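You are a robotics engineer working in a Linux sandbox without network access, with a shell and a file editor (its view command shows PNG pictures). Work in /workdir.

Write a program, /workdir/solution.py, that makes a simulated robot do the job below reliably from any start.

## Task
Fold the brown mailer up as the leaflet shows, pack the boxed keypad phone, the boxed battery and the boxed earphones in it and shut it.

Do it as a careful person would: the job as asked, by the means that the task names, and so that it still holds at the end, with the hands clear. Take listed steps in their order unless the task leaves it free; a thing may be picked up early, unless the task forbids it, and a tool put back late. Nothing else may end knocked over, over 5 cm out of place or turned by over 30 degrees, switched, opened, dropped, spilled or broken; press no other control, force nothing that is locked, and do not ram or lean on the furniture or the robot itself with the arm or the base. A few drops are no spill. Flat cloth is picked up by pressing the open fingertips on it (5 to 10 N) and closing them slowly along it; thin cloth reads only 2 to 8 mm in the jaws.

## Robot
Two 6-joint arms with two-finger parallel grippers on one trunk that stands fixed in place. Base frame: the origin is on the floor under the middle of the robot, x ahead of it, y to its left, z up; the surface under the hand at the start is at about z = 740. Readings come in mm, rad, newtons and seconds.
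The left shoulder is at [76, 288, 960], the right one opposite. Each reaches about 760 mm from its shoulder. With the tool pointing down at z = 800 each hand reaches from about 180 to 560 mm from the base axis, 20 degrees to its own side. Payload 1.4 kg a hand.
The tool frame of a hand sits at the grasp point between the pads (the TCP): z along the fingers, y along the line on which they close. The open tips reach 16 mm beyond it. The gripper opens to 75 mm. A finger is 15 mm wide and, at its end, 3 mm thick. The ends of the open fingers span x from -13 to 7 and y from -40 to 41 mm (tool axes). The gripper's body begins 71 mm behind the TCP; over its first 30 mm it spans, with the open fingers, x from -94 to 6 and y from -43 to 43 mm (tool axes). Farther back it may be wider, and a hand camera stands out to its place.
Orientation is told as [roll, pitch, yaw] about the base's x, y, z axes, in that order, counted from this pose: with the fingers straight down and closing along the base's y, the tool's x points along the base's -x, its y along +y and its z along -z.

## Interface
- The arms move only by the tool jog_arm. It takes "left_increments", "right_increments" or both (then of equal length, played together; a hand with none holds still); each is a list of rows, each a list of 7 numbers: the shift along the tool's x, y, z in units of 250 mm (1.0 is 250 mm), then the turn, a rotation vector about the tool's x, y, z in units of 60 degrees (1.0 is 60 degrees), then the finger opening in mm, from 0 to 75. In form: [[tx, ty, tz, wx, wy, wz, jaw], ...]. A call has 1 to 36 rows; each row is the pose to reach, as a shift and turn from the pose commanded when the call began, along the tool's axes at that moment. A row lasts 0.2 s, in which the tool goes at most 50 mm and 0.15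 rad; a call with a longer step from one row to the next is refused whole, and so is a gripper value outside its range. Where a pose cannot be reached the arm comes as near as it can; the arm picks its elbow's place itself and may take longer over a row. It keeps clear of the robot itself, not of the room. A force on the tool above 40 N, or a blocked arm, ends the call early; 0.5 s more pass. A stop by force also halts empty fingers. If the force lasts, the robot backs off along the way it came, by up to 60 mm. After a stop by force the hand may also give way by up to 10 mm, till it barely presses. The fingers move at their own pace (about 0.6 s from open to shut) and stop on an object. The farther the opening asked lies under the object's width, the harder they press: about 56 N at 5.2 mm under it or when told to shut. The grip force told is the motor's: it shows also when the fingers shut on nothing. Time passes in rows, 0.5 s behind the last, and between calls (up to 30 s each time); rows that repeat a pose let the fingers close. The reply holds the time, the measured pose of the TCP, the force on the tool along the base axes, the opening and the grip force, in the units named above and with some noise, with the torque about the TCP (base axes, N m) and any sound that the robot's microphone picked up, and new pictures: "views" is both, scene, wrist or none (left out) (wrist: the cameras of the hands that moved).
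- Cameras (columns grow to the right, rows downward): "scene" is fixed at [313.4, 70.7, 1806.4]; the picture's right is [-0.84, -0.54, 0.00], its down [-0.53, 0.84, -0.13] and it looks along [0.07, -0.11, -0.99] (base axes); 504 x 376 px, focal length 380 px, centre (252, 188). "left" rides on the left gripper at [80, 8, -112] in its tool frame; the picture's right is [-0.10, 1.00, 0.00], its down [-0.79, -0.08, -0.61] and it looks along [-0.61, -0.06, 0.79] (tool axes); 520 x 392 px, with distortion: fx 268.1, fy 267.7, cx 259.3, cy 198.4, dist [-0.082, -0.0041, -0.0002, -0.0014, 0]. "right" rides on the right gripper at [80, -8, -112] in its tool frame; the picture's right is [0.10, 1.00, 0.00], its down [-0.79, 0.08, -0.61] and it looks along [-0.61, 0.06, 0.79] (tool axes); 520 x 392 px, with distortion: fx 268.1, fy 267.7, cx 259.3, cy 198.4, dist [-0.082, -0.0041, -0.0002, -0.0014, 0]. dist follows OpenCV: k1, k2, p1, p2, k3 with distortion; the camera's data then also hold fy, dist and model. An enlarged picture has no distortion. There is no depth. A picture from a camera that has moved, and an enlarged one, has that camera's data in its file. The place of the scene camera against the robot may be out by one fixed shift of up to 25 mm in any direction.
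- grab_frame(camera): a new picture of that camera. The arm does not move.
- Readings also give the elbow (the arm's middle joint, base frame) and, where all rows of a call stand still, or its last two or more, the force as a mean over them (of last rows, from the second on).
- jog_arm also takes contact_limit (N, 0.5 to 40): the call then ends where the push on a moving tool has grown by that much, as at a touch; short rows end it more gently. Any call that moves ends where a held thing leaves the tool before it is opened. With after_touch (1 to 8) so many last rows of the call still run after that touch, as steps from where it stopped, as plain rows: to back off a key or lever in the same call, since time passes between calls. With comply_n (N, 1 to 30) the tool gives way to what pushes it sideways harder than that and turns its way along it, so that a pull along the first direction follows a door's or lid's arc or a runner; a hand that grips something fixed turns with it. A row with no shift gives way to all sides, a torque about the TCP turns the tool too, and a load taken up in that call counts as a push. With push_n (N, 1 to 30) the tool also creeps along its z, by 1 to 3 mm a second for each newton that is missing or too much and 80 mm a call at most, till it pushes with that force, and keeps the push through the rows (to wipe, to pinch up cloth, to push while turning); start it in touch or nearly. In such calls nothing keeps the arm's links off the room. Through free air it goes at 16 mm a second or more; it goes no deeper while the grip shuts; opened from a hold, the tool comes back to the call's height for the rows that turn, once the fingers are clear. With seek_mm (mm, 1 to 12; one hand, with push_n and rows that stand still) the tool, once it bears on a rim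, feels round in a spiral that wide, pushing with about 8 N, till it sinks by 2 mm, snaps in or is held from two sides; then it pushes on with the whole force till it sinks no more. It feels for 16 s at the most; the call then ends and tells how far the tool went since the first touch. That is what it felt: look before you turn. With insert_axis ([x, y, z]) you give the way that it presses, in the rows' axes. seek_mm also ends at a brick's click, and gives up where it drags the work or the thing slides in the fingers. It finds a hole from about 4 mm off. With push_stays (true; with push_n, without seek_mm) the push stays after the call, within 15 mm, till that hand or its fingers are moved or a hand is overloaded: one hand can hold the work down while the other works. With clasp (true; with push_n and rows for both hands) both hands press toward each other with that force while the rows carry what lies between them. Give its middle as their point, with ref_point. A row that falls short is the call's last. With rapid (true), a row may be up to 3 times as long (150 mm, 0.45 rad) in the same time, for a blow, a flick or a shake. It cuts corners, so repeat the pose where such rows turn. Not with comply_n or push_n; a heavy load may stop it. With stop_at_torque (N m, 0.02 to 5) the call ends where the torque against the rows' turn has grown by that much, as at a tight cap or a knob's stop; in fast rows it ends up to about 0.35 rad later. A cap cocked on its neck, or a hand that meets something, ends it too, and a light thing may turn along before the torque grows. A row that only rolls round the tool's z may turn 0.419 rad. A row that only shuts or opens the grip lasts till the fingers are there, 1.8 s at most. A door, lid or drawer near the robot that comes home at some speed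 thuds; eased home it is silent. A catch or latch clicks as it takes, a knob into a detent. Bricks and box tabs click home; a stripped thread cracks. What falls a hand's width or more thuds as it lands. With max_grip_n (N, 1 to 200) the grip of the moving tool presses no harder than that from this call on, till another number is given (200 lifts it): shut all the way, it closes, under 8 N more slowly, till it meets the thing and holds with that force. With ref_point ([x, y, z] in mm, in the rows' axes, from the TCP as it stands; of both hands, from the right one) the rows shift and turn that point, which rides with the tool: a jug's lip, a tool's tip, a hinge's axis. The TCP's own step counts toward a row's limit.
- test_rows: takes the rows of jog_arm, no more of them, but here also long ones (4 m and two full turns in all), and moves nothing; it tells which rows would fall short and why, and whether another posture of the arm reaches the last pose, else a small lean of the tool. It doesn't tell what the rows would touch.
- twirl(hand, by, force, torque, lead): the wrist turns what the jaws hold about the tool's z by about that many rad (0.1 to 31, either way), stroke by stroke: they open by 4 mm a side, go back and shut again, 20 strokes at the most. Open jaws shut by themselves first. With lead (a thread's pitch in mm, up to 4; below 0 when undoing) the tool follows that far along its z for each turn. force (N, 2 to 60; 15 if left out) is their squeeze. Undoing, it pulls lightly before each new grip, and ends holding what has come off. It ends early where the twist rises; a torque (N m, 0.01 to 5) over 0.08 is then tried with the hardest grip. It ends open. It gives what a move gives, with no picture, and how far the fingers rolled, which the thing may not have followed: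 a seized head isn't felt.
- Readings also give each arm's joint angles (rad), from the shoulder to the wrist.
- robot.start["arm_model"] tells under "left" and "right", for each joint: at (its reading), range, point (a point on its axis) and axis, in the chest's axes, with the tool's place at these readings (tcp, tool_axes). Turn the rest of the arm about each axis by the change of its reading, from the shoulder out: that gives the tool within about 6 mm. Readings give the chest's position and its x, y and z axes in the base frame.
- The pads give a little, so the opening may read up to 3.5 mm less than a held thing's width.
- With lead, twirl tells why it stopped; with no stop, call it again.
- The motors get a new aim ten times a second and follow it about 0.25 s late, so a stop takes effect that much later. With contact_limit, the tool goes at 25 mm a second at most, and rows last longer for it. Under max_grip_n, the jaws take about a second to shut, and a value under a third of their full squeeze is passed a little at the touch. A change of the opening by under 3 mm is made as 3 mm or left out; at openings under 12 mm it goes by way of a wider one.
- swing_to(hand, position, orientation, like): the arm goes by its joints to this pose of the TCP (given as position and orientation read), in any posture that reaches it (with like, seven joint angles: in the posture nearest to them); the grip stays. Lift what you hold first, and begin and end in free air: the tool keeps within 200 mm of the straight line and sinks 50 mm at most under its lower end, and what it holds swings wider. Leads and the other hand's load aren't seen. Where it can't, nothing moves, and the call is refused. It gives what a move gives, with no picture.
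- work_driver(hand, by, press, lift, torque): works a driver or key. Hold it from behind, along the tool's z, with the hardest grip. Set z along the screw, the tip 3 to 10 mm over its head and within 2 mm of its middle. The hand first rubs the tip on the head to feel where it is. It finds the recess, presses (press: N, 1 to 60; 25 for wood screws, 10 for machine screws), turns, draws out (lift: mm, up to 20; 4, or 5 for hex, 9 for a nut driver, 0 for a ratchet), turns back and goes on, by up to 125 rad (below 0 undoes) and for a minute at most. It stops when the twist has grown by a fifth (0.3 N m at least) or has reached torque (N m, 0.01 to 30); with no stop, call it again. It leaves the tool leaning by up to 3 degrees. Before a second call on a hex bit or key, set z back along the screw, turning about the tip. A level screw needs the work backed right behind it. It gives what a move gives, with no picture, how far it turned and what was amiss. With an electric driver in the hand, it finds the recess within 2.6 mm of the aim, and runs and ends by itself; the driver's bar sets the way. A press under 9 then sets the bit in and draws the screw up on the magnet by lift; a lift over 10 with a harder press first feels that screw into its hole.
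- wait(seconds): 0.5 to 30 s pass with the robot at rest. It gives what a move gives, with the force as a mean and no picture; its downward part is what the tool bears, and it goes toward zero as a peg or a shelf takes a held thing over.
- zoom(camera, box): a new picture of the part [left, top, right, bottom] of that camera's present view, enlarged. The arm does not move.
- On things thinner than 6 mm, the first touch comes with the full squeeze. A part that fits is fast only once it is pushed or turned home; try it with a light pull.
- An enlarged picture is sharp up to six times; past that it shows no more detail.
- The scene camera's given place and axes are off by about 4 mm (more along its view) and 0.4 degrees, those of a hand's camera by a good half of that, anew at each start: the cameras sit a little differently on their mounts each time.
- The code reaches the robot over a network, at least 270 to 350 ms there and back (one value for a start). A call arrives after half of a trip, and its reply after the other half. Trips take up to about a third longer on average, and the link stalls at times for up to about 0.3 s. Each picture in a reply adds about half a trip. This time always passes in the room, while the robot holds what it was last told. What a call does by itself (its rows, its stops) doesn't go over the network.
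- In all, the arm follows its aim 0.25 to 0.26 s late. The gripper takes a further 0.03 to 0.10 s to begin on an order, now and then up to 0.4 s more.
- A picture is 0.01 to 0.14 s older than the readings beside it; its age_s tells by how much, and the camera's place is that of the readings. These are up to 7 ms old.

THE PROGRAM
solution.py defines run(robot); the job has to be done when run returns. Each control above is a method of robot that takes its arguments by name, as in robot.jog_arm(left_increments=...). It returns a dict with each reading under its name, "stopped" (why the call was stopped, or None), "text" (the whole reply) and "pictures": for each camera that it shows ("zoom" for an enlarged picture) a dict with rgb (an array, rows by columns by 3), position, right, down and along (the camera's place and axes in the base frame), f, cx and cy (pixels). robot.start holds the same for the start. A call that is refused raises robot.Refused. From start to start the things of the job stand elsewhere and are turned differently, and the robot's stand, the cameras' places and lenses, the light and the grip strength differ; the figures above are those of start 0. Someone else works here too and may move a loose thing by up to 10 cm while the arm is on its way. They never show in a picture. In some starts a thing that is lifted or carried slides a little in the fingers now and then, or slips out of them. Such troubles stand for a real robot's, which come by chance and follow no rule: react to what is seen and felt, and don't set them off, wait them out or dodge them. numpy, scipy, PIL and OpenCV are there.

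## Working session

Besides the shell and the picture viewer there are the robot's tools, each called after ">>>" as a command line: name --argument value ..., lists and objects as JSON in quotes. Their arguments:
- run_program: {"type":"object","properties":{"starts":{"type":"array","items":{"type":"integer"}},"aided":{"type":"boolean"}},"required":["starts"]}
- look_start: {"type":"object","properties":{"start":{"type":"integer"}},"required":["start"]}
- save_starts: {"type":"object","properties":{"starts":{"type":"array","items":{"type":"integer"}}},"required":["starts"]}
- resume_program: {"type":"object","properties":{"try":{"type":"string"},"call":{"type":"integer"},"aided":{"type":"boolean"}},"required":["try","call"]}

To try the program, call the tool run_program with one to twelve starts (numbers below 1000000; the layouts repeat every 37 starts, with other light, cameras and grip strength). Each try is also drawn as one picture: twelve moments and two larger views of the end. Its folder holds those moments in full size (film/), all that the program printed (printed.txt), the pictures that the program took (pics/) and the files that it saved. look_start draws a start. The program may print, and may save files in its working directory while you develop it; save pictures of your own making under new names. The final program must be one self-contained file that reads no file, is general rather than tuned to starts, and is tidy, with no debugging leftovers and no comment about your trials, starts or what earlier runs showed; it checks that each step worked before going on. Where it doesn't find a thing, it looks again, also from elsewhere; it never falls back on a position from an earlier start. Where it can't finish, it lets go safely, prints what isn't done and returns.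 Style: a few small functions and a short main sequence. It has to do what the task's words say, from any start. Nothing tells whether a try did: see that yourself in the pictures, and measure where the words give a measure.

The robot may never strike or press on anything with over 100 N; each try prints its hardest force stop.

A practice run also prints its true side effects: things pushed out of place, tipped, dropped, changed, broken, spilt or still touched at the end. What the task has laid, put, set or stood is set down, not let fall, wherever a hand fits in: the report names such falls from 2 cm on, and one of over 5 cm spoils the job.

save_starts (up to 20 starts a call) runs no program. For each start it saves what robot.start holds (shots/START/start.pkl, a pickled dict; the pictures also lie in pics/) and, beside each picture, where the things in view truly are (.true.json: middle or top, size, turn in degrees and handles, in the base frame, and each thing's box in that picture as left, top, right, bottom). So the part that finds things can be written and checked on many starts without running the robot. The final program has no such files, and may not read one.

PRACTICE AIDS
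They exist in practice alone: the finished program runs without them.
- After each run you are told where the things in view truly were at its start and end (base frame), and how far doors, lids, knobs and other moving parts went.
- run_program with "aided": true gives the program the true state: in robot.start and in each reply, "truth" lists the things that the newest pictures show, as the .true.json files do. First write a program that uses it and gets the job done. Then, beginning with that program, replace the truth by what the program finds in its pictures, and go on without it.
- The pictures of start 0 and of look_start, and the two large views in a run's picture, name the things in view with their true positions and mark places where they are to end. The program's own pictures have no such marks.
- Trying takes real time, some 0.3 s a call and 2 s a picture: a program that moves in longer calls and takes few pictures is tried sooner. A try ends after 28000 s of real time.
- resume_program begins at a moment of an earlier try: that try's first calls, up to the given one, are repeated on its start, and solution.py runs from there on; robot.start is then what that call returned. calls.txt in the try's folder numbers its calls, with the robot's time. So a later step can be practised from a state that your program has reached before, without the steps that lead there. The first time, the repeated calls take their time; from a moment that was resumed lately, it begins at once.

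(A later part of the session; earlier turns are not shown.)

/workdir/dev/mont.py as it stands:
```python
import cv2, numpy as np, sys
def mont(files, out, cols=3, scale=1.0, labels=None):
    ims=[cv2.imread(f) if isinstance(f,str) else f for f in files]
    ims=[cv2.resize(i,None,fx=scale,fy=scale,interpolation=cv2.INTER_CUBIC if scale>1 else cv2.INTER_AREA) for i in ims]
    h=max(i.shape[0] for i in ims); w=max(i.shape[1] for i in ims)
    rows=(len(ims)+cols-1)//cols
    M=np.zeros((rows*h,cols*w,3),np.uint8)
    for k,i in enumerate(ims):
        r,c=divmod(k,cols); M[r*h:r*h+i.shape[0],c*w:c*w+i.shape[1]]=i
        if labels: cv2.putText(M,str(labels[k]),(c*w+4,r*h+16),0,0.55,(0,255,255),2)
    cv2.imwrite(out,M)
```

View /workdir/dev/sc1.png

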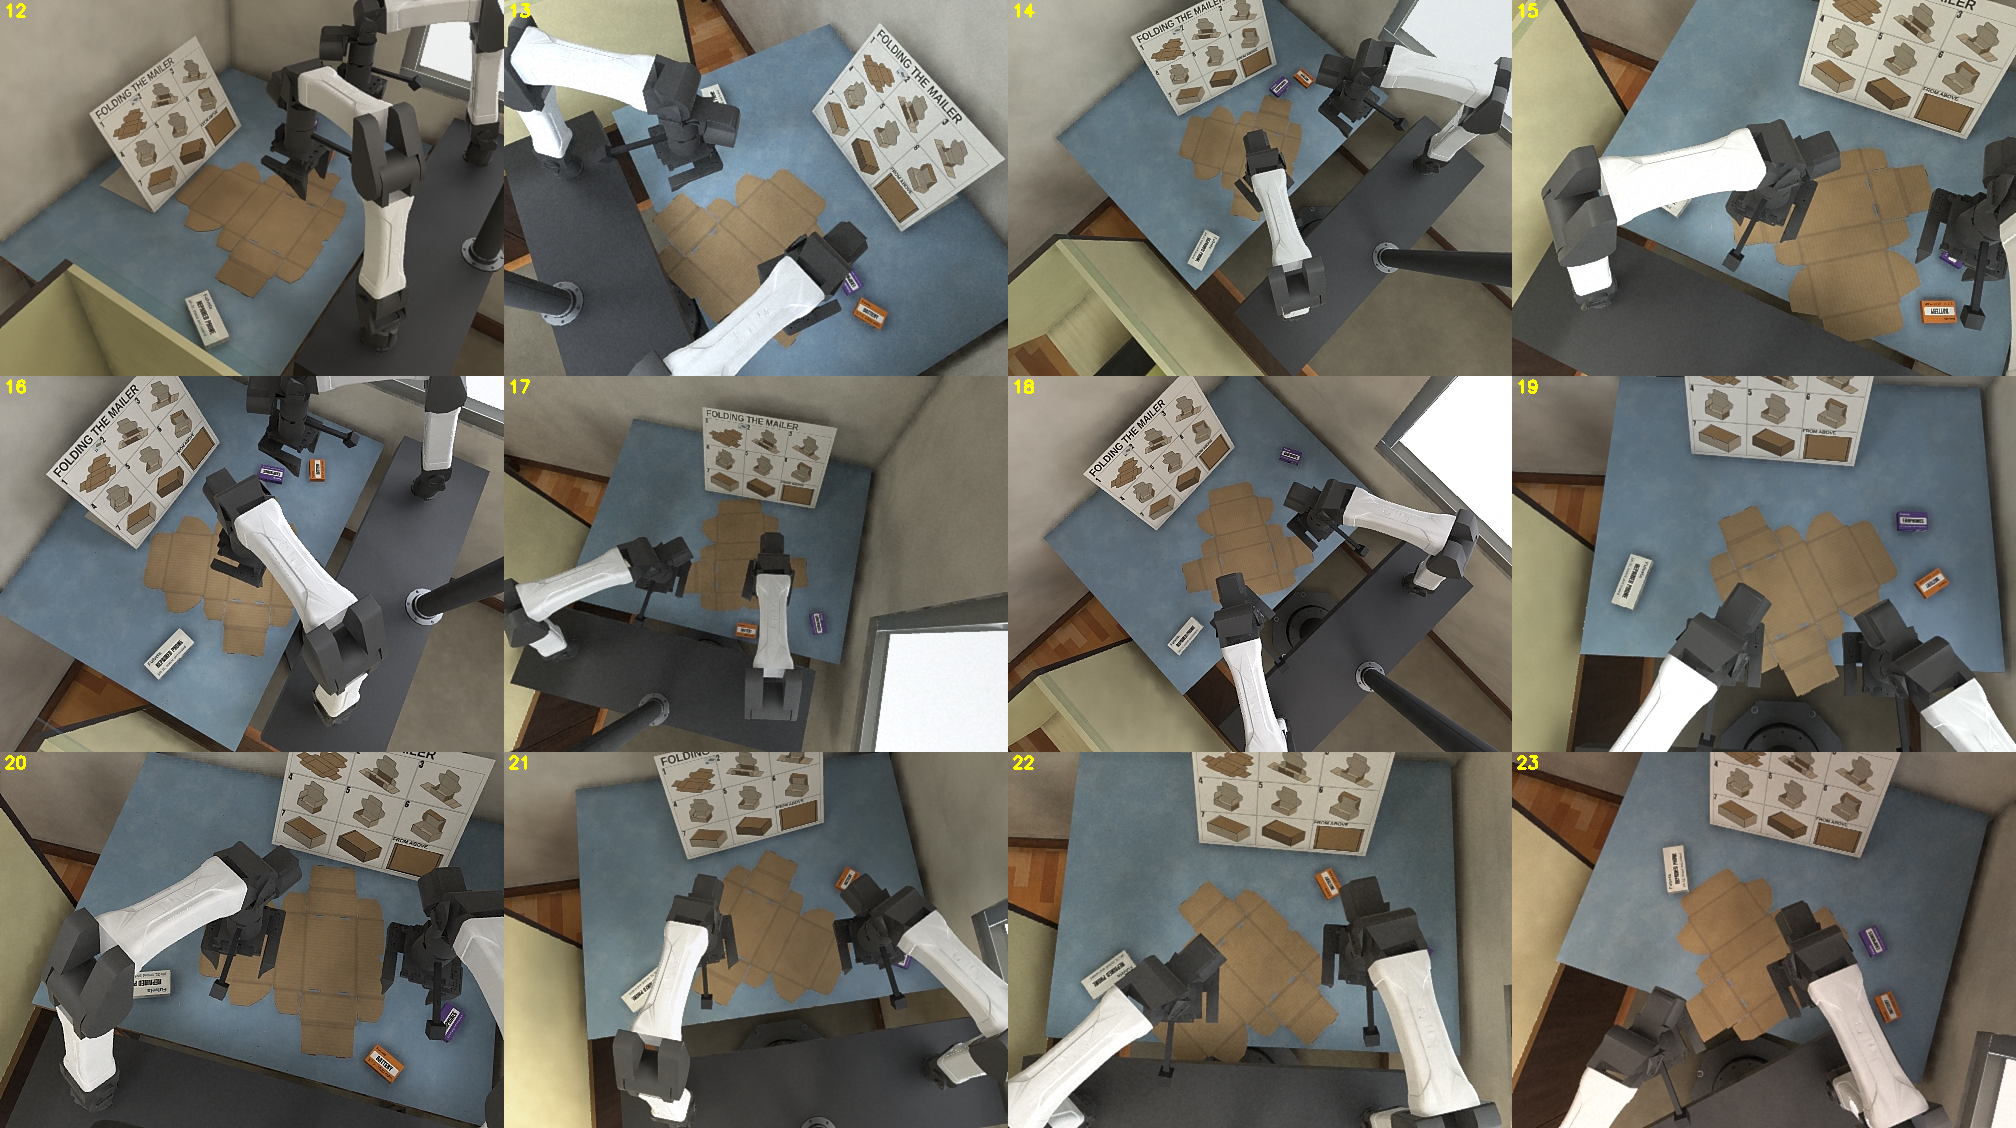

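```bash
cd /workdir; cat > solution.py <<'E'
import numpy as np, json, pickle
def run(robot):
    s=robot.start
    print([k for k in s])
    print(json.dumps(s.get('truth')))
    r=robot.swing_to(hand='left',position=[300,420,1050],orientation=[0,0,0.3]); print(r['text'])
    r=robot.swing_to(hand='right',position=[250,-480,1050],orientation=[0,0,-0.3]); print(r['text'])
    r=robot.grab_frame(camera='scene'); print(r['text']); print(json.dumps(r.get('truth')))
    for b in ([190,0,380,142],[200,0,290,68],[260,0,350,68],[290,0,380,68],[190,40,280,108],[250,40,340,108],[290,40,380,108]):
        r=robot.zoom(camera='scene',box=b)
    print(r['text'], {k:(v.shape if k=='rgb' else v) for k,v in r['pictures']['zoom'].items()})
    r=robot.zoom(camera='scene',box=[140,100,400,320])
    r=robot.zoom(camera='left',box=[0,0,520,392])
    print(r['text'], {k:(v.shape if k=='rgb' else v) for k,v in r['pictures']['zoom'].items()})
E
```

```text
(no output)
```

>>> run_program --starts '[21]' --aided true

```text
start 21: the program crashed; ended at 0 s after 1 calls; force stops 0; side effects: none; picture: runs/003_start21/film.png
truly, at the start (base frame, mm): brown mailer middle [498.0, 89.0, 741.0], turned 145.0 degrees; boxed keypad phone middle [354.0, 382.0, 749.0], turned 123.0 degrees; brown mailer inside top [495.0, 85.0, 743.0], turned 145.0 degrees; boxed battery middle [586.0, -216.0, 748.0], turned -38.0 degrees; boxed earphones middle [350.0, -328.0, 748.0], turned -29.0 degrees; brown mailer right wall top middle [362.0, 183.0, 741.0], turned to 0.0 degrees (shut 90.0, open 0.0); brown mailer right inner wall middle [334.0, 202.0, 741.0], turned to 0.0 degrees (shut 90.0, open 0.0); brown mailer right outer wall middle [391.0, 163.0, 741.0], turned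 to -0.0 degrees (shut 90.0, open 0.0); brown mailer right back ear middle [347.0, 85.0, 741.0], turned to 0.0 degrees (shut 90.0, open 0.0); brown mailer right front ear middle [449.0, 231.0, 741.0], turned to -0.0 degrees (shut 90.0, open 0.0); brown mailer tuck flap middle [346.0, -129.0, 741.0], turned to -0.0 degrees (shut 90.0, open 0.0); brown mailer lid middle [395.0, -59.0, 741.0], turned to -0.0 degrees (shut 90.0, open 0.0); brown mailer right lid wing middle [304.0, 4.0, 741.0], turned to 0.0 degrees (shut 90.0, open 0.0); brown mailer back wall middle [446.0, 14.0, 741.0], turned to -0.0 degrees (shut 90.0, open 0.0); brown mailer front wall middle [549.0, 163.0, 741.0], turned to 0.0 degrees (shut 90.0, open 0.0); brown mailer left lid wing middle [485.0, -122.0, 741.0], turned to 0.0 degrees (shut 90.0, open 0.0)
truly, at the end (base frame, mm): brown mailer middle [498.0, 89.0, 741.0], turned 145.0 degrees; boxed keypad phone middle [354.0, 382.0, 749.0], turned 123.0 degrees; brown mailer inside top [495.0, 85.0, 743.0], turned 145.0 degrees; boxed battery middle [586.0, -216.0, 748.0], turned -38.0 degrees; boxed earphones middle [350.0, -328.0, 748.0], turned -29.0 degrees; brown mailer right wall top middle [362.0, 183.0, 741.0], turned to 0.0 degrees (shut 90.0, open 0.0); brown mailer right inner wall middle [334.0, 202.0, 741.0], turned to 0.0 degrees (shut 90.0, open 0.0); brown mailer right outer wall middle [391.0, 163.0, 741.0], turned to -0.0 degrees (shut 90.0, open 0.0); brown mailer right back ear middle [347.0, 85.0, 741.0], turned to 0.0 degrees (shut 90.0, open 0.0); brown mailer right front ear middle [449.0, 231.0, 741.0], turned to -0.0 degrees (shut 90.0, open 0.0); brown mailer tuck flap middle [346.0, -129.0, 741.0], turned to -0.0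 degrees (shut 90.0, open 0.0); brown mailer lid middle [395.0, -59.0, 741.0], turned to -0.0 degrees (shut 90.0, open 0.0); brown mailer right lid wing middle [304.0, 4.0, 741.0], turned to 0.0 degrees (shut 90.0, open 0.0); brown mailer back wall middle [446.0, 14.0, 741.0], turned to -0.0 degrees (shut 90.0, open 0.0); brown mailer front wall middle [549.0, 163.0, 741.0], turned to 0.0 degrees (shut 90.0, open 0.0); brown mailer left lid wing middle [485.0, -122.0, 741.0], turned to 0.0 degrees (shut 90.0, open 0.0)
truly, parts that move: brown mailer right wall top turns from 90 (shut) to 0 (open) degrees: 0 at the start, 0 to 0 on the way, 0 at the end; brown mailer right inner wall turns from 90 (shut) to 0 (open) degrees: 0 at the start, 0 to 0 on the way, 0 at the end; brown mailer right outer wall turns from 90 (shut) to 0 (open) degrees: -0 at the start, -0 to -0 on the way, -0 at the end; brown mailer right back ear turns from 90 (shut) to 0 (open) degrees: 0 at the start, 0 to 0 on the way, 0 at the end; brown mailer right front ear turns from 90 (shut) to 0 (open) degrees: -0 at the start, -0 to -0 on the way, -0 at the end; brown mailer tuck flap turns from 90 (shut) to 0 (open) degrees: -0 at the start, -0 to -0 on the way, -0 at the end; brown mailer lid turns from 90 (shut) to 0 (open) degrees: -0 at the start, -0 to -0 on the way, -0 at the end; brown mailer right lid wing turns from 90 (shut) to 0 (open) degrees: 0 at the start, 0 to 0 on the way, 0 at the end
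 0.0]}, {"name": "brown mailer right outer wall", "centre": [391.0, 163.0, 741.0], "moves": "turns", "axis": [0.57, 0.82, 0.0], "pivot": [417.0, 145.0, 741.0], "now": -0.0, "shut_open": [90.0, 0.0]}, {"name": "brown mailer right back ear", "centre": [347.0, 85.0, 741.0], "handles": [[332.0, 100.0, 741.0]], "moves": "turns", "axis": [0.57, 0.82, 0.0], "pivot": [368.0, 68.0, 741.0], "now": 0.0, "shut_open": [90.0, 0.0]}, {"name": "brown mailer right front ear", "centre": [449.0, 231.0, 741.0], "handles": [[430.0, 240.0, 741.0]], "moves": "turns", "axis": [0.57, 0.82, 0.0], "pivot": [472.0, 218.0, 741.0], "now": -0.0, "shut_open": [90.0, 0.0]}, {"name": "brown mailer tuck flap", "centre": [346.0, -129.0, 741.0], "handles": [[335.0, -145.0, 741.0]], "moves": "turns", "axis": [-0.82, 0.57, 0.0], "pivot": [363.0, -106.0, 741.0], "now": -0.0, "shut_open": [90.0, 0.0]}, {"name": "brown mailer lid", "centre": [395.0, -59.0, 741.0], "moves": "turns", "axis": [-0.82, 0.57, 0.0], "pivot": [428.0, -12.0, 741.0], "now": -0.0, "shut_open": [90.0, 0.0]}, {"name": "brown mailer right lid wing", "centre": [304.0, 4.0, 741.0], "handles": [[279.0, 7.0, 741.0]], "moves": "turns", "axis": [0.57, 0.82, 0.0], "pivot": [325.0, -8.0, 741.0], "now": 0.0, "shut_open": [90.0, 0.0]}, {"name": "brown mailer back wall", "centre": [446.0, 14.0, 741.0], "moves": "turns", "axis": [-0.82, 0.57, 0.0], "pivot": [464.0, 40.0, 741.0], "now": -0.0, "shut_open": [90.0, 0.0]}, {"name": "brown mailer front wall", "centre": [549.0, 163.0, 741.0], "moves": "turns", "axis": [0.82, -0.57, 0.0], "pivot": [531.0, 137.0, 741.0], "now": 0.0, "shut_open": [90.0, 0.0]}, {"name": "brown mailer left lid wing", "centre": [485.0, -122.0, 741.0], "handles": [[497.0, -145.0, 741.0]], "moves": "turns", "axis": [-0.57, -0.82, 0.0],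 "pivot": [468.0, -107.0, 741.0], "now": 0.0, "shut_open": [90.0, 0.0]}]
Traceback (most recent call last):
  File "solution.py", line 6, in run
    r=robot.swing_to(hand='left',position=[300,420,1050],orientation=[0,0,0.3]); print(r['text'])
Refused: it found no way there; nothing moved
```

```bash
cd /workdir; ls -R runs | head -30; cat runs/003_start21/calls.txt; python3 -c "
import pickle,numpy as np
np.set_printoptions(precision=3,suppress=True,linewidth=200)
for k in [0,1,21,23]:
    s=pickle.load(open(f'shots/{k}/start.pkl','rb'))
    for h in ['left','right']:
        m=s['arm_model'][h]
        print(k,h,m['at'],s[h+'_position'],s[h+'_orientation'])
        P=np.array(m['point']);A=np.array(m['axis']);q=np.array(m['at'])
        from scipy.spatial.transform import Rotation as R
        # undo to zero pose
        tcp=np.array(m['tcp']);T=np.array(m['tool_axes'])
        for i in range(6,-1,-1):
            if i==2: continue
            r=R.from_rotvec(-q[i]*A[i]/np.linalg.norm(A[i])).as_matrix()
            for j in range(i+1,7):
                P[j]=P[i]+r@(P[j]-P[i]);A[j]=r@A[j]
            tcp=P[i]+r@(tcp-P[i]);T=(r@T.T).T
        if k in(0,23):print(np.c_[P,A],tcp,T.ravel())
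    print({c:(p['f'],p['rgb'].shape,p['position']) for c,p in s['pictures'].items()})
"
```

```text
runs:
003_start21

runs/003_start21:
film
film.png
pics
printed.txt
solution.py

runs/003_start21/film:
00_0s.png
01_0s.png
02_0s.png
03_0s.png
04_0s.png
05_0s.png
06_0s.png
07_0s.png
08_0s.png
09_0s.png
10_0s.png
11_0s.png

runs/003_start21/pics:
000_left.json
000_left.png
000_right.json
000_right.png
000_scene.json
0 left [0.63268, 0.44488, 0.0, 1.39068, 1.31842, 1.57656, 0.6339] [325.3, 74.1, 952.1] [0.012, 0.007, 0.0]
[[ 60.    300.    -40.9     0.      0.     -1.   ]
 [ 79.961 300.004  -0.     -0.      1.      0.   ]
 [ 79.961 300.004  -0.      0.      0.      0.   ]
 [ 79.957 299.97  263.995  -0.      1.     -0.   ]
 [ 19.946 299.989 509.024  -0.      1.     -0.   ]
 [-19.536 299.989 583.041  -1.     -0.      0.   ]
 [ 19.99  264.696 583.052   0.      1.      0.   ]] [ 63.923 133.694 583.04 ] [ 1. -0.  0. -0. -0.  1. -0. -1. -0.]
0 right [0.19879, 0.12357, 0.0, 1.60902, 1.40761, 1.56696, 0.20141] [314.2, -239.2, 1001.3] [0.003, 0.0, -0.003]
[[  60.    -300.     -40.9      0.       0.       1.   ]
 [  80.004 -299.949    0.      -0.       1.       0.   ]
 [  80.004 -299.949    0.       0.       0.       0.   ]
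 [  79.999 -299.976  264.012   -0.       1.       0.   ]
 [  20.048 -299.94   509.015   -0.       1.       0.   ]
 [ -19.425 -299.957  582.97     1.       0.      -0.   ]
 [  20.079 -264.608  583.007    0.       1.       0.   ]] [  64.045 -133.628  583.043] [ 1.  0. -0. -0.  0. -1.  0.  1.  0.]
{'scene': (379.9, (376, 504, 3), array([ 313.4,   70.7, 1806.4])), 'right': (268.1, (392, 520, 3), array([ 234.5, -247.7, 1112.9])), 'left': (268.1, (392, 520, 3), array([ 246.4,   80.4, 1064.2]))}
1 left [0.14835, 0.05585, 0.0, 1.67901, 1.40935, 1.56416, 0.14573] [298.4, 256.5, 1002.6] [-0.007, 0.004, -0.003]
1 right [0.76847, 0.29758, 0.0, 1.59174, 1.25227, 1.57132, 0.76812] [266.8, -57.7, 952.4] [0.0, 0.0, 0.0]
{'scene': (427.3, (376, 504, 3), array([ 207.7, -121.8, 1756. ])), 'right': (268.1, (392, 520, 3), array([ 186.9,  -66. , 1064.1])), 'left': (268.1, (392, 520, 3), array([ 218.9,  265.3, 1114.3]))}
21 left [0.34435, 0.3262, 0.0, 1.55055, 1.261, 1.57324, 0.34418] [352.2, 179.7, 952.8] [0.002, -0.004, 0.0]
21 right [0.51121, 0.22288, 0.0, 1.55963, 1.35839, 1.56661, 0.5126] [303.9, -137.6, 984.3] [0.003, 0.002, -0.002]
{'scene': (394.4, (376, 504, 3), array([ 205.8,   98.9, 1842. ])), 'right': (268.1, (392, 520, 3), array([ 223.9, -145.8, 1096.1])), 'left': (268.1, (392, 520, 3), array([ 272.3,  187.5, 1064. ]))}
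23 left [0.90478, 0.56549, 0.0, 1.20498, 1.3727, 1.56678, 0.90251] [270.6, -25.4, 953.1] [-0.001, 0.003, -0.002]
[[ 60.    300.    -40.9     0.      0.     -1.   ]
 [ 79.944 299.971  -0.      0.      1.      0.   ]
 [ 79.944 299.971  -0.      0.      0.      0.   ]
 [ 79.993 299.932 264.028   0.      1.     -0.   ]
 [ 20.018 299.976 508.963   0.      1.     -0.   ]
 [-19.549 300.012 582.901  -1.      0.     -0.   ]
 [ 19.909 264.651 582.933   0.      1.      0.   ]] [ 63.966 133.667 582.903] [ 1. -0.  0. -0. -0.  1. -0. -1. -0.]
23 right [-0.06318, -0.17855, 0.0, 1.86017, 1.45473, 1.56591, -0.06842] [240.2, -313.6, 1011.7] [0.005, -0.005, 0.005]
[[  60.    -300.     -40.9      0.       0.       1.   ]
 [  80.036 -299.935   -0.      -0.       1.       0.   ]
 [  80.036 -299.935   -0.       0.       0.       0.   ]
 [  80.033 -299.994  263.998   -0.       1.      -0.   ]
 [  20.072 -300.015  508.968   -0.       1.      -0.   ]
 [ -19.42  -300.     582.876    1.       0.       0.   ]
 [  20.053 -264.607  582.93    -0.       1.       0.   ]] [  64.082 -133.649  582.895] [ 1.  0.  0.  0.  0. -1. -0.  1.  0.]
{'scene': (395.4, (376, 504, 3), array([ 282.6, -218.6, 1769.5])), 'right': (268.1, (392, 520, 3), array([ 160.5, -322. , 1123. ])), 'left': (268.1, (392, 520, 3), array([ 192. ,  -17.2, 1064.7]))}cat: runs/003_start21/calls.txt: No such file or directory
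```

```bash
cd /workdir; cat > solution.py <<'E'
import numpy as np, json, pickle
def run(robot):
    s=robot.start
    n=10
    L=[[0.25*(i+1)/n,1.0*(i+1)/n,-0.2*(i+1)/n,0,0,0,75] for i in range(n)]
    R=[[0.25*(i+1)/n,-1.3*(i+1)/n,-0.1*(i+1)/n,0,0,0,75] for i in range(n)]
    r=robot.jog_arm(left_increments=L,right_increments=R,views='both'); print(r['text'])
    T={'0':r.get('truth')}
    for b in ([145,0,325,110],[150,0,234,63],[200,0,284,63],[240,0,324,63],[160,35,244,98],[200,30,284,93],[240,25,324,88]):
        r=robot.zoom(camera='scene',box=b)
    print(r['text'], {k:(v.shape if k=='rgb' else v) for k,v in r['pictures']['zoom'].items()})
    r=robot.zoom(camera='scene',box=[160,90,380,290])
    r=robot.zoom(camera='left',box=[0,0,520,392])
    print({k:(v.shape if k=='rgb' else v) for k,v in r['pictures']['zoom'].items()})
    json.dump(T,open('truth0.json','w'))
E
```

```text
(no output)
```

>>> run_program --starts '[21]' --aided true

```text
start 21: the program ran to its end; ended at 8 s after 10 calls; force stops 0; side effects: none; picture: runs/004_start21/film.png
truly, at the start (base frame, mm): brown mailer middle [498.0, 89.0, 741.0], turned 145.0 degrees; boxed keypad phone middle [354.0, 382.0, 749.0], turned 123.0 degrees; brown mailer inside top [495.0, 85.0, 743.0], turned 145.0 degrees; boxed battery middle [586.0, -216.0, 748.0], turned -38.0 degrees; boxed earphones middle [350.0, -328.0, 748.0], turned -29.0 degrees; brown mailer right wall top middle [362.0, 183.0, 741.0], turned to 0.0 degrees (shut 90.0, open 0.0); brown mailer right inner wall middle [334.0, 202.0, 741.0], turned to 0.0 degrees (shut 90.0, open 0.0); brown mailer right outer wall middle [391.0, 163.0, 741.0], turned to -0.0 degrees (shut 90.0, open 0.0);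 brown mailer right back ear middle [347.0, 85.0, 741.0], turned to 0.0 degrees (shut 90.0, open 0.0); brown mailer right front ear middle [449.0, 231.0, 741.0], turned to -0.0 degrees (shut 90.0, open 0.0); brown mailer tuck flap middle [346.0, -129.0, 741.0], turned to -0.0 degrees (shut 90.0, open 0.0); brown mailer lid middle [395.0, -59.0, 741.0], turned to -0.0 degrees (shut 90.0, open 0.0); brown mailer right lid wing middle [304.0, 4.0, 741.0], turned to 0.0 degrees (shut 90.0, open 0.0); brown mailer back wall middle [446.0, 14.0, 741.0], turned to -0.0 degrees (shut 90.0, open 0.0); brown mailer front wall middle [549.0, 163.0, 741.0], turned to 0.0 degrees (shut 90.0, open 0.0); brown mailer left lid wing middle [485.0, -122.0, 741.0], turned to 0.0 degrees (shut 90.0, open 0.0)
truly, at the end (base frame, mm): brown mailer middle [498.0, 89.0, 741.0], turned 145.0 degrees; boxed keypad phone middle [354.0, 382.0, 749.0], turned 123.0 degrees; brown mailer inside top [495.0, 85.0, 743.0], turned 145.0 degrees; boxed battery middle [586.0, -216.0, 748.0], turned -38.0 degrees; boxed earphones middle [350.0, -328.0, 748.0], turned -29.0 degrees; brown mailer right inner wall middle [334.0, 202.0, 741.0], turned to 0.0 degrees (shut 90.0, open 0.0); brown mailer right wall top middle [362.0, 183.0, 741.0], turned to 0.0 degrees (shut 90.0, open 0.0); brown mailer right front ear middle [449.0, 231.0, 741.0], turned to -0.0 degrees (shut 90.0, open 0.0); brown mailer right outer wall middle [391.0, 163.0, 741.0], turned to -0.0 degrees (shut 90.0, open 0.0); brown mailer tuck flap middle [346.0, -129.0, 741.0], turned to -0.0 degrees (shut 90.0, open 0.0); brown mailer right back ear middle [347.0, 85.0, 741.0], turned to 0.0 degrees (shut 90.0, open 0.0); brown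 mailer front wall middle [549.0, 163.0, 741.0], turned to 0.0 degrees (shut 90.0, open 0.0)
truly, parts that move: brown mailer right wall top turns from 90 (shut) to 0 (open) degrees: 0 at the start, 0 to 0 on the way, 0 at the end; brown mailer right inner wall turns from 90 (shut) to 0 (open) degrees: 0 at the start, 0 to 0 on the way, 0 at the end; brown mailer right outer wall turns from 90 (shut) to 0 (open) degrees: -0 at the start, -0 to -0 on the way, -0 at the end; brown mailer right back ear turns from 90 (shut) to 0 (open) degrees: 0 at the start, 0 to 0 on the way, 0 at the end; brown mailer right front ear turns from 90 (shut) to 0 (open) degrees: -0 at the start, -0 to -0 on the way, -0 at the end; brown mailer tuck flap turns from 90 (shut) to 0 (open) degrees: -0 at the start, -0 to -0 on the way, -0 at the end; brown mailer lid turns from 90 (shut) to 0 (open) degrees: -0 at the start, -0 to -0 on the way, -0 at the end; brown mailer right lid wing turns from 90 (shut) to 0 (open) degrees: 0 at the start, 0 to 0 on the way, 0 at the end
time: 2.8
left_position: [295.8, 403.6, 996.5]
left_orientation: [0.014, 0.002, -0.002]
left_force: [1.4, 0.3, 0.9]
left_wrist_torque: [0.03, 0.04, -0.06]
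left_grip_width: 74.9
left_grip_force: 0.0
left_joint angles: [-0.347, 0.098, 0.0, 1.658, 1.382, 1.585, -0.349]
left_elbow: [103.0, 315.9, 1223.1]
right_position: [243.4, -398.1, 1010.3]
right_orientation: [0.011, 0.054, 0.11]
right_force: [1.1, 2.5, 0.8]
right_wrist_torque: [0.03, 0.01, 0.01]
right_grip_width: 74.9
right_grip_force: 0.1
right_joint angles: [-0.379, -0.049, 0.0, 1.763, 1.48, 1.587, -0.489]
right_elbow: [67.1, -302.9, 1224.1]
left joints allow a turn about the tool's z of: [1.745, -2.618]
right joints allow a turn about the tool's z of: [2.793, -1.571]
the right forearm leant on something, up to 34 N
chest position: [-0.0, -0.0, 960.1]
chest axes: [[1.0, 0.0, 0.0], [0.0, 1.0, -0.0001], [0.0, 0.0001, 1.0]]
stops so far: 1
stopped in row 10 (right hand): the arm was blocked (forearm on something outside); the commanded pose is now the measured one
5.97 times; it has an f, cx and cy of its own {'position': array([ 205.8,   98.9, 1842. ]), 'right': array([-0.1476, -0.989 ,  0.    ]), 'down': array([-0.9663,  0.1442, -0.2133]), 'along': array([ 0.2109, -0.0315, -0.977 ]), 'f': 2353.7, 'cx': 73.0, 'cy': 972.8, 'age_s': 0.083, 'rgb': (376, 504, 3)}
{'position': array([ 216.5,  410. , 1108.3]), 'right': array([0.0989, 0.995 , 0.0134]), 'down': array([ 0.7886, -0.0866,  0.6088]), 'along': array([ 0.6069, -0.0498, -0.7932]), 'f': 201.1, 'cx': 252.1, 'cy': 199.8, 'age_s': 0.074, 'rgb': (392, 520, 3)}
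```

View /workdir/runs/004_start21/film.png

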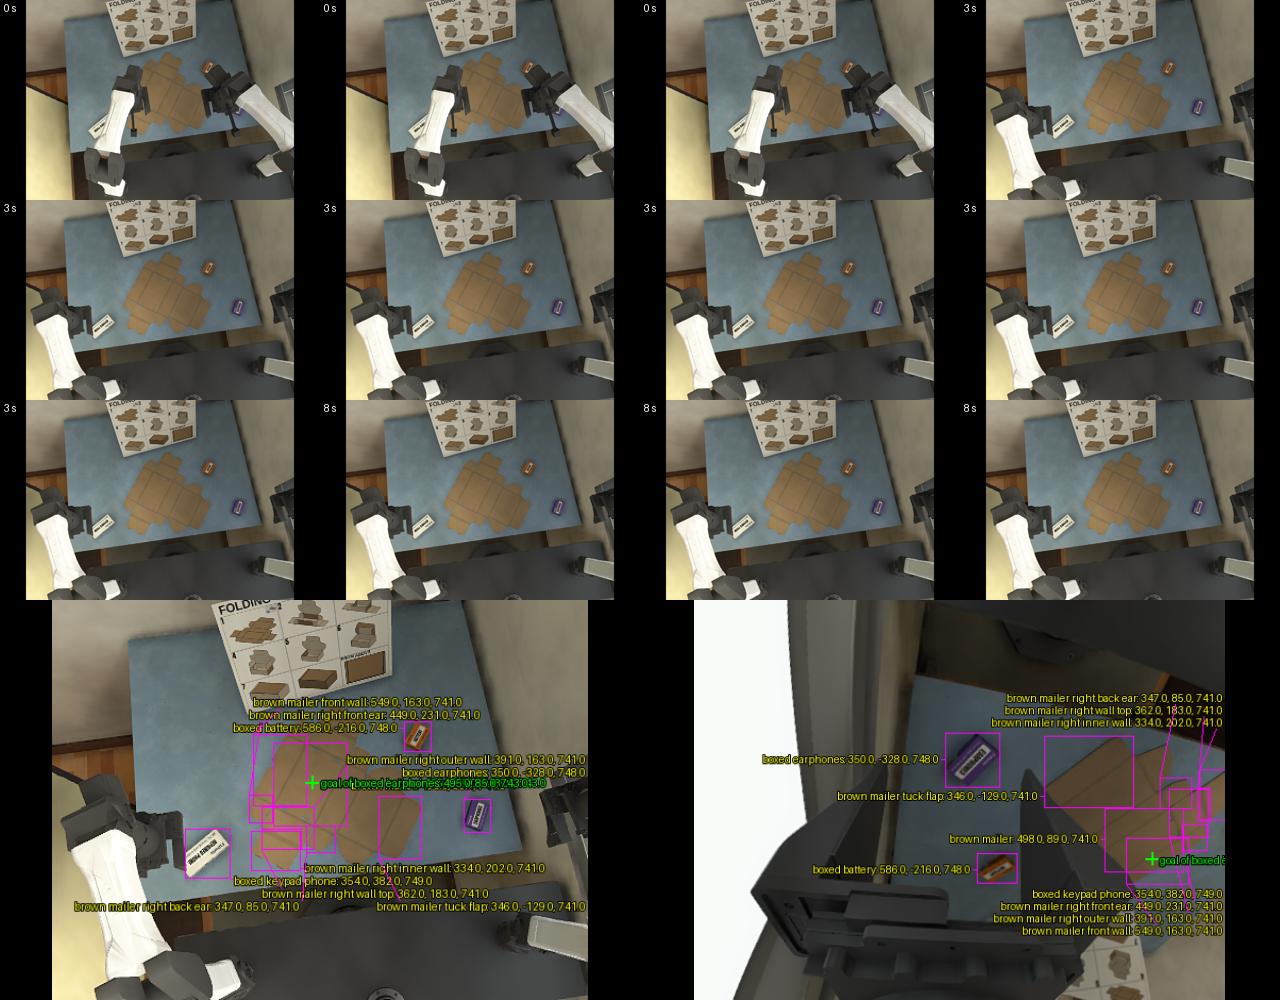

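```bash
cd /workdir; ls runs/004_start21 runs/004_start21/pics; cat runs/004_start21/calls.txt | cut -c1-200; python3 -c "
import sys,glob; sys.path.insert(0,'dev')
from mont import *
f=sorted(glob.glob('runs/004_start21/pics/*zoom*.png'))
mont(f[:7]+[f[7]],'dev/a.png',4,1)
"
```

```text
runs/004_start21:
calls.txt
film
film.png
pics
printed.txt
solution.py
truth0.json

runs/004_start21/pics:
000_left.json
000_left.png
000_right.json
000_right.png
000_scene.json
000_scene.png
001_left.json
001_left.png
001_right.json
001_right.png
001_scene.json
001_scene.png
002_zoom.json
002_zoom.png
003_zoom.json
003_zoom.png
004_zoom.json
004_zoom.png
005_zoom.json
005_zoom.png
006_zoom.json
006_zoom.png
007_zoom.json
007_zoom.png
008_zoom.json
008_zoom.png
009_zoom.json
009_zoom.png
010_zoom.json
010_zoom.png
1 2.8 s jog_arm
2 3.5 s zoom
3 4.0 s zoom
4 4.5 s zoom
5 5.0 s zoom
6 5.5 s zoom
7 5.9 s zoom
8 6.4 s zoom
9 6.8 s zoom
10 7.3 s zoom
```

View /workdir/dev/a.png

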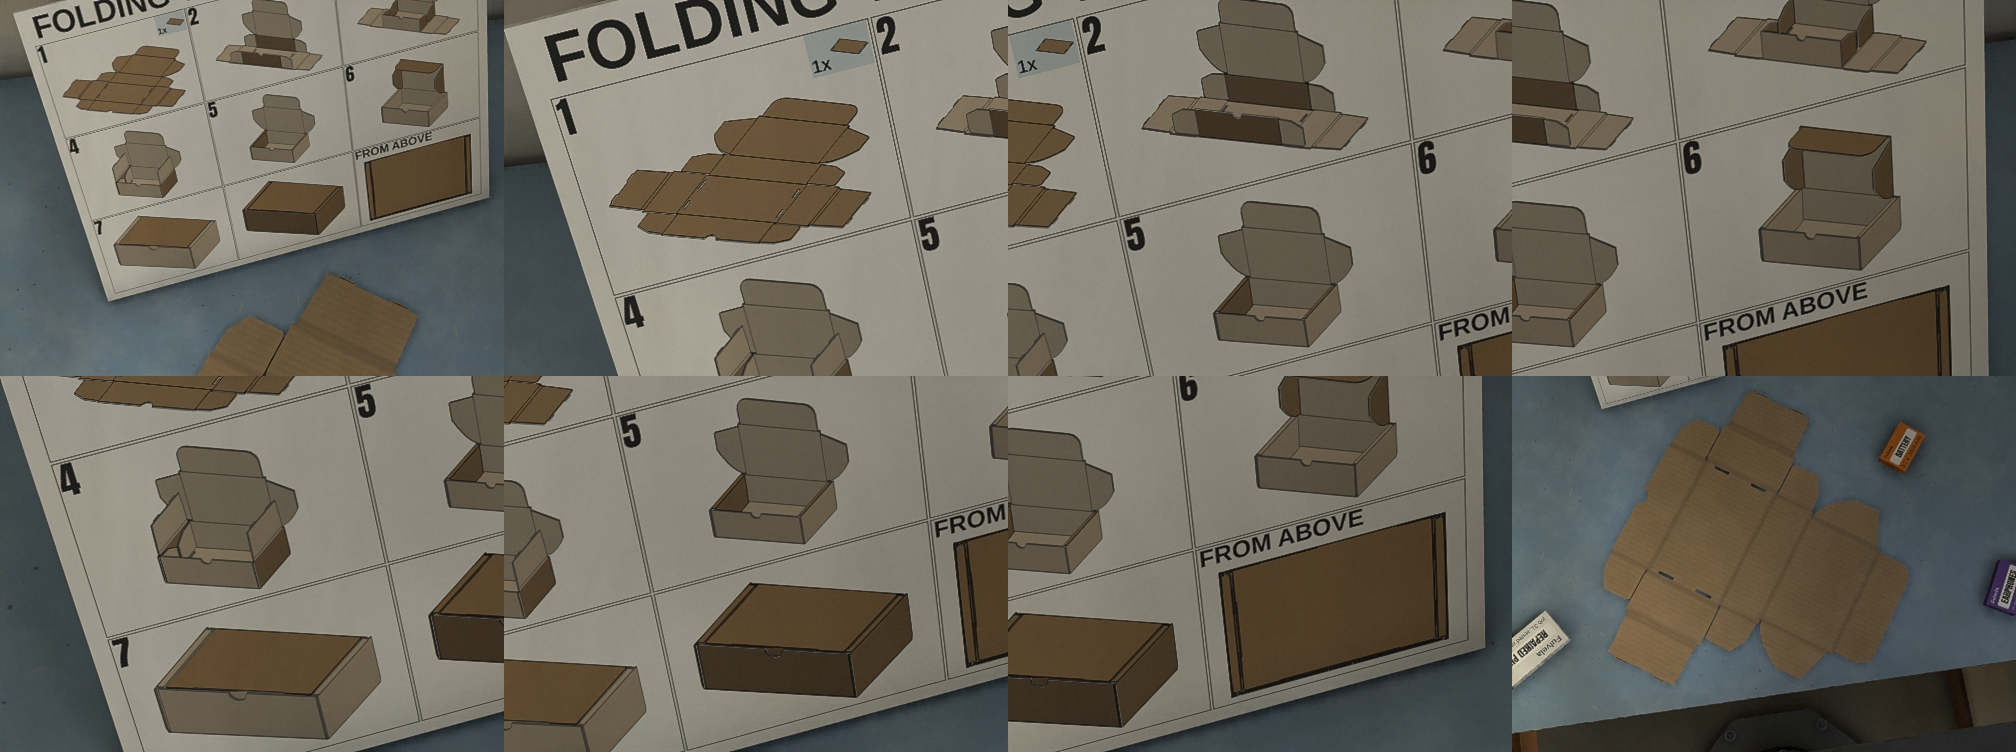

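```bash
cd /workdir; cat > dev/geo.py <<'E'
import json,numpy as np,collections
np.set_printoptions(precision=1,suppress=True,linewidth=200)
D=collections.defaultdict(lambda:collections.defaultdict(list))
for k in range(37):
    T={}
    for c in ['left','right','scene']:
        for t in json.load(open(f'shots/{k}/pics/000_{c}.true.json'))['things']: T[t['name']]=t
    m=T['brown mailer']; a=np.radians(m['yaw']); R=np.array([[np.cos(a),np.sin(a),0],[-np.sin(a),np.cos(a),0],[0,0,1]])
    c=np.array(m['centre'])*[1,1,0]+[0,0,740]
    for n,t in T.items():
        if 'mailer' in n:
            for f in ['centre','pivot','top']:
                if f in t: D[n][f].append(R@(np.array(t[f])-c))
            if 'handles' in t: D[n]['h'].append(R@(np.array(t['handles'][0])-c))
            if 'axis' in t: D[n]['ax'].append(R@np.array(t['axis']))
for n in sorted(D): print(n[13:].ljust(18),{f:str(np.mean(v,0)) for f,v in D[n].items()},len(D[n].get('centre',[])))
E
python3 dev/geo.py
cat > dev/rect.py <<'E'
import cv2,json,numpy as np
f='runs/004_start21/pics/009_zoom'
im=cv2.imread(f+'.png'); c=json.load(open(f+'.json'))
a=np.radians(145); s=3
U,V=np.meshgrid(np.arange(-260,260,1/s),np.arange(330,-160,-1/s))
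P=np.stack([498+U*np.cos(a)-V*np.sin(a),89+U*np.sin(a)+V*np.cos(a),0*U+743],-1)-c['position']
z=P@c['along']; x=P@c['right']/z*c['f']+c['cx']; y=P@c['down']/z*c['f']+c['cy']
o=cv2.remap(im,x.astype('f4'),y.astype('f4'),cv2.INTER_CUBIC)
cv2.imwrite('dev/a.png',np.clip(o*1.7,0,255))
E
python3 dev/rect.py
```

```text
                   {'centre': '[0. 0. 1.]'} 37
back wall          {'centre': '[ 0.1 90.7  1. ]', 'pivot': '[ 0.1 59.   1. ]', 'ax': '[ 1. -0.  0.]'} 29
front wall         {'centre': '[ -0.  -90.2   1. ]', 'pivot': '[  0.  -58.9   1. ]', 'ax': '[-1. -0.  0.]'} 29
inside             {'top': '[0.1 4.1 3. ]'} 0
left back ear      {'centre': '[-121.2   89.2    1. ]', 'pivot': '[-95.   91.2   1. ]', 'h': '[-142.    85.4    1. ]', 'ax': '[-0.  1.  0.]'} 28
left front ear     {'centre': '[-121.2  -89.1    1. ]', 'pivot': '[-95.  -91.1   1. ]', 'h': '[-141.9  -85.1    1. ]', 'ax': '[0. 1. 0.]'} 26
left inner wall    {'centre': '[-199.2   -0.     1. ]', 'pivot': '[-168.     0.2    1. ]', 'h': '[-222.4    0.1    1. ]', 'ax': '[-0.  1.  0.]'} 23
left lid wing      {'centre': '[-110.3  180.1    1. ]', 'pivot': '[-87.  177.7   1. ]', 'h': '[-133.1  192.2    1. ]', 'ax': '[-0.  1.  0.]'} 20
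left outer wall    {'centre': '[-130.   -0.    1.]', 'pivot': '[-98.2  -0.    1. ]', 'ax': '[-0.  1.  0.]'} 27
left wall top      {'centre': '[-165.    0.    1.]', 'pivot': '[-161.3   -0.     1. ]', 'ax': '[-0.  1.  0.]'} 24
lid                {'centre': '[  0.1 179.6   1. ]', 'pivot': '[  0.  122.1   1. ]', 'ax': '[1. 0. 0.]'} 21
right back ear     {'centre': '[121.1  89.1   1. ]', 'pivot': '[94.8 91.2  1. ]', 'h': '[142.   85.2   1. ]', 'ax': '[ 0. -1.  0.]'} 25
right front ear    {'centre': '[121.2 -89.1   1. ]', 'pivot': '[ 95.  -91.2   1. ]', 'h': '[141.9 -85.3   1. ]', 'ax': '[ 0. -1.  0.]'} 31
right inner wall   {'centre': '[199.1  -0.    1. ]', 'pivot': '[168.2   0.1   1. ]', 'h': '[222.4   0.    1. ]', 'ax': '[-0. -1.  0.]'} 29
right lid wing     {'centre': '[110.4 180.2   1. ]', 'pivot': '[ 86.9 177.8   1. ]', 'h': '[133.1 192.2   1. ]', 'ax': '[-0. -1.  0.]'} 18
right outer wall   {'centre': '[130.    0.1   1. ]', 'pivot': '[98.3  0.1  1. ]', 'ax': '[ 0. -1.  0.]'} 33
right wall top     {'centre': '[164.9   0.2   1. ]', 'pivot': '[161.2   0.1   1. ]', 'ax': '[ 0. -1.  0.]'} 30
tuck flap          {'centre': '[ -0.2 264.7   1. ]', 'pivot': '[ -0.1 236.6   1. ]', 'h': '[ -0.1 284.8   1. ]', 'ax': '[1. 0. 0.]'} 14[ WARN:0@0.275] global loadsave.cpp:1063 imwrite_ Unsupported depth image for selected encoder is fallbacked to CV_8U.
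```

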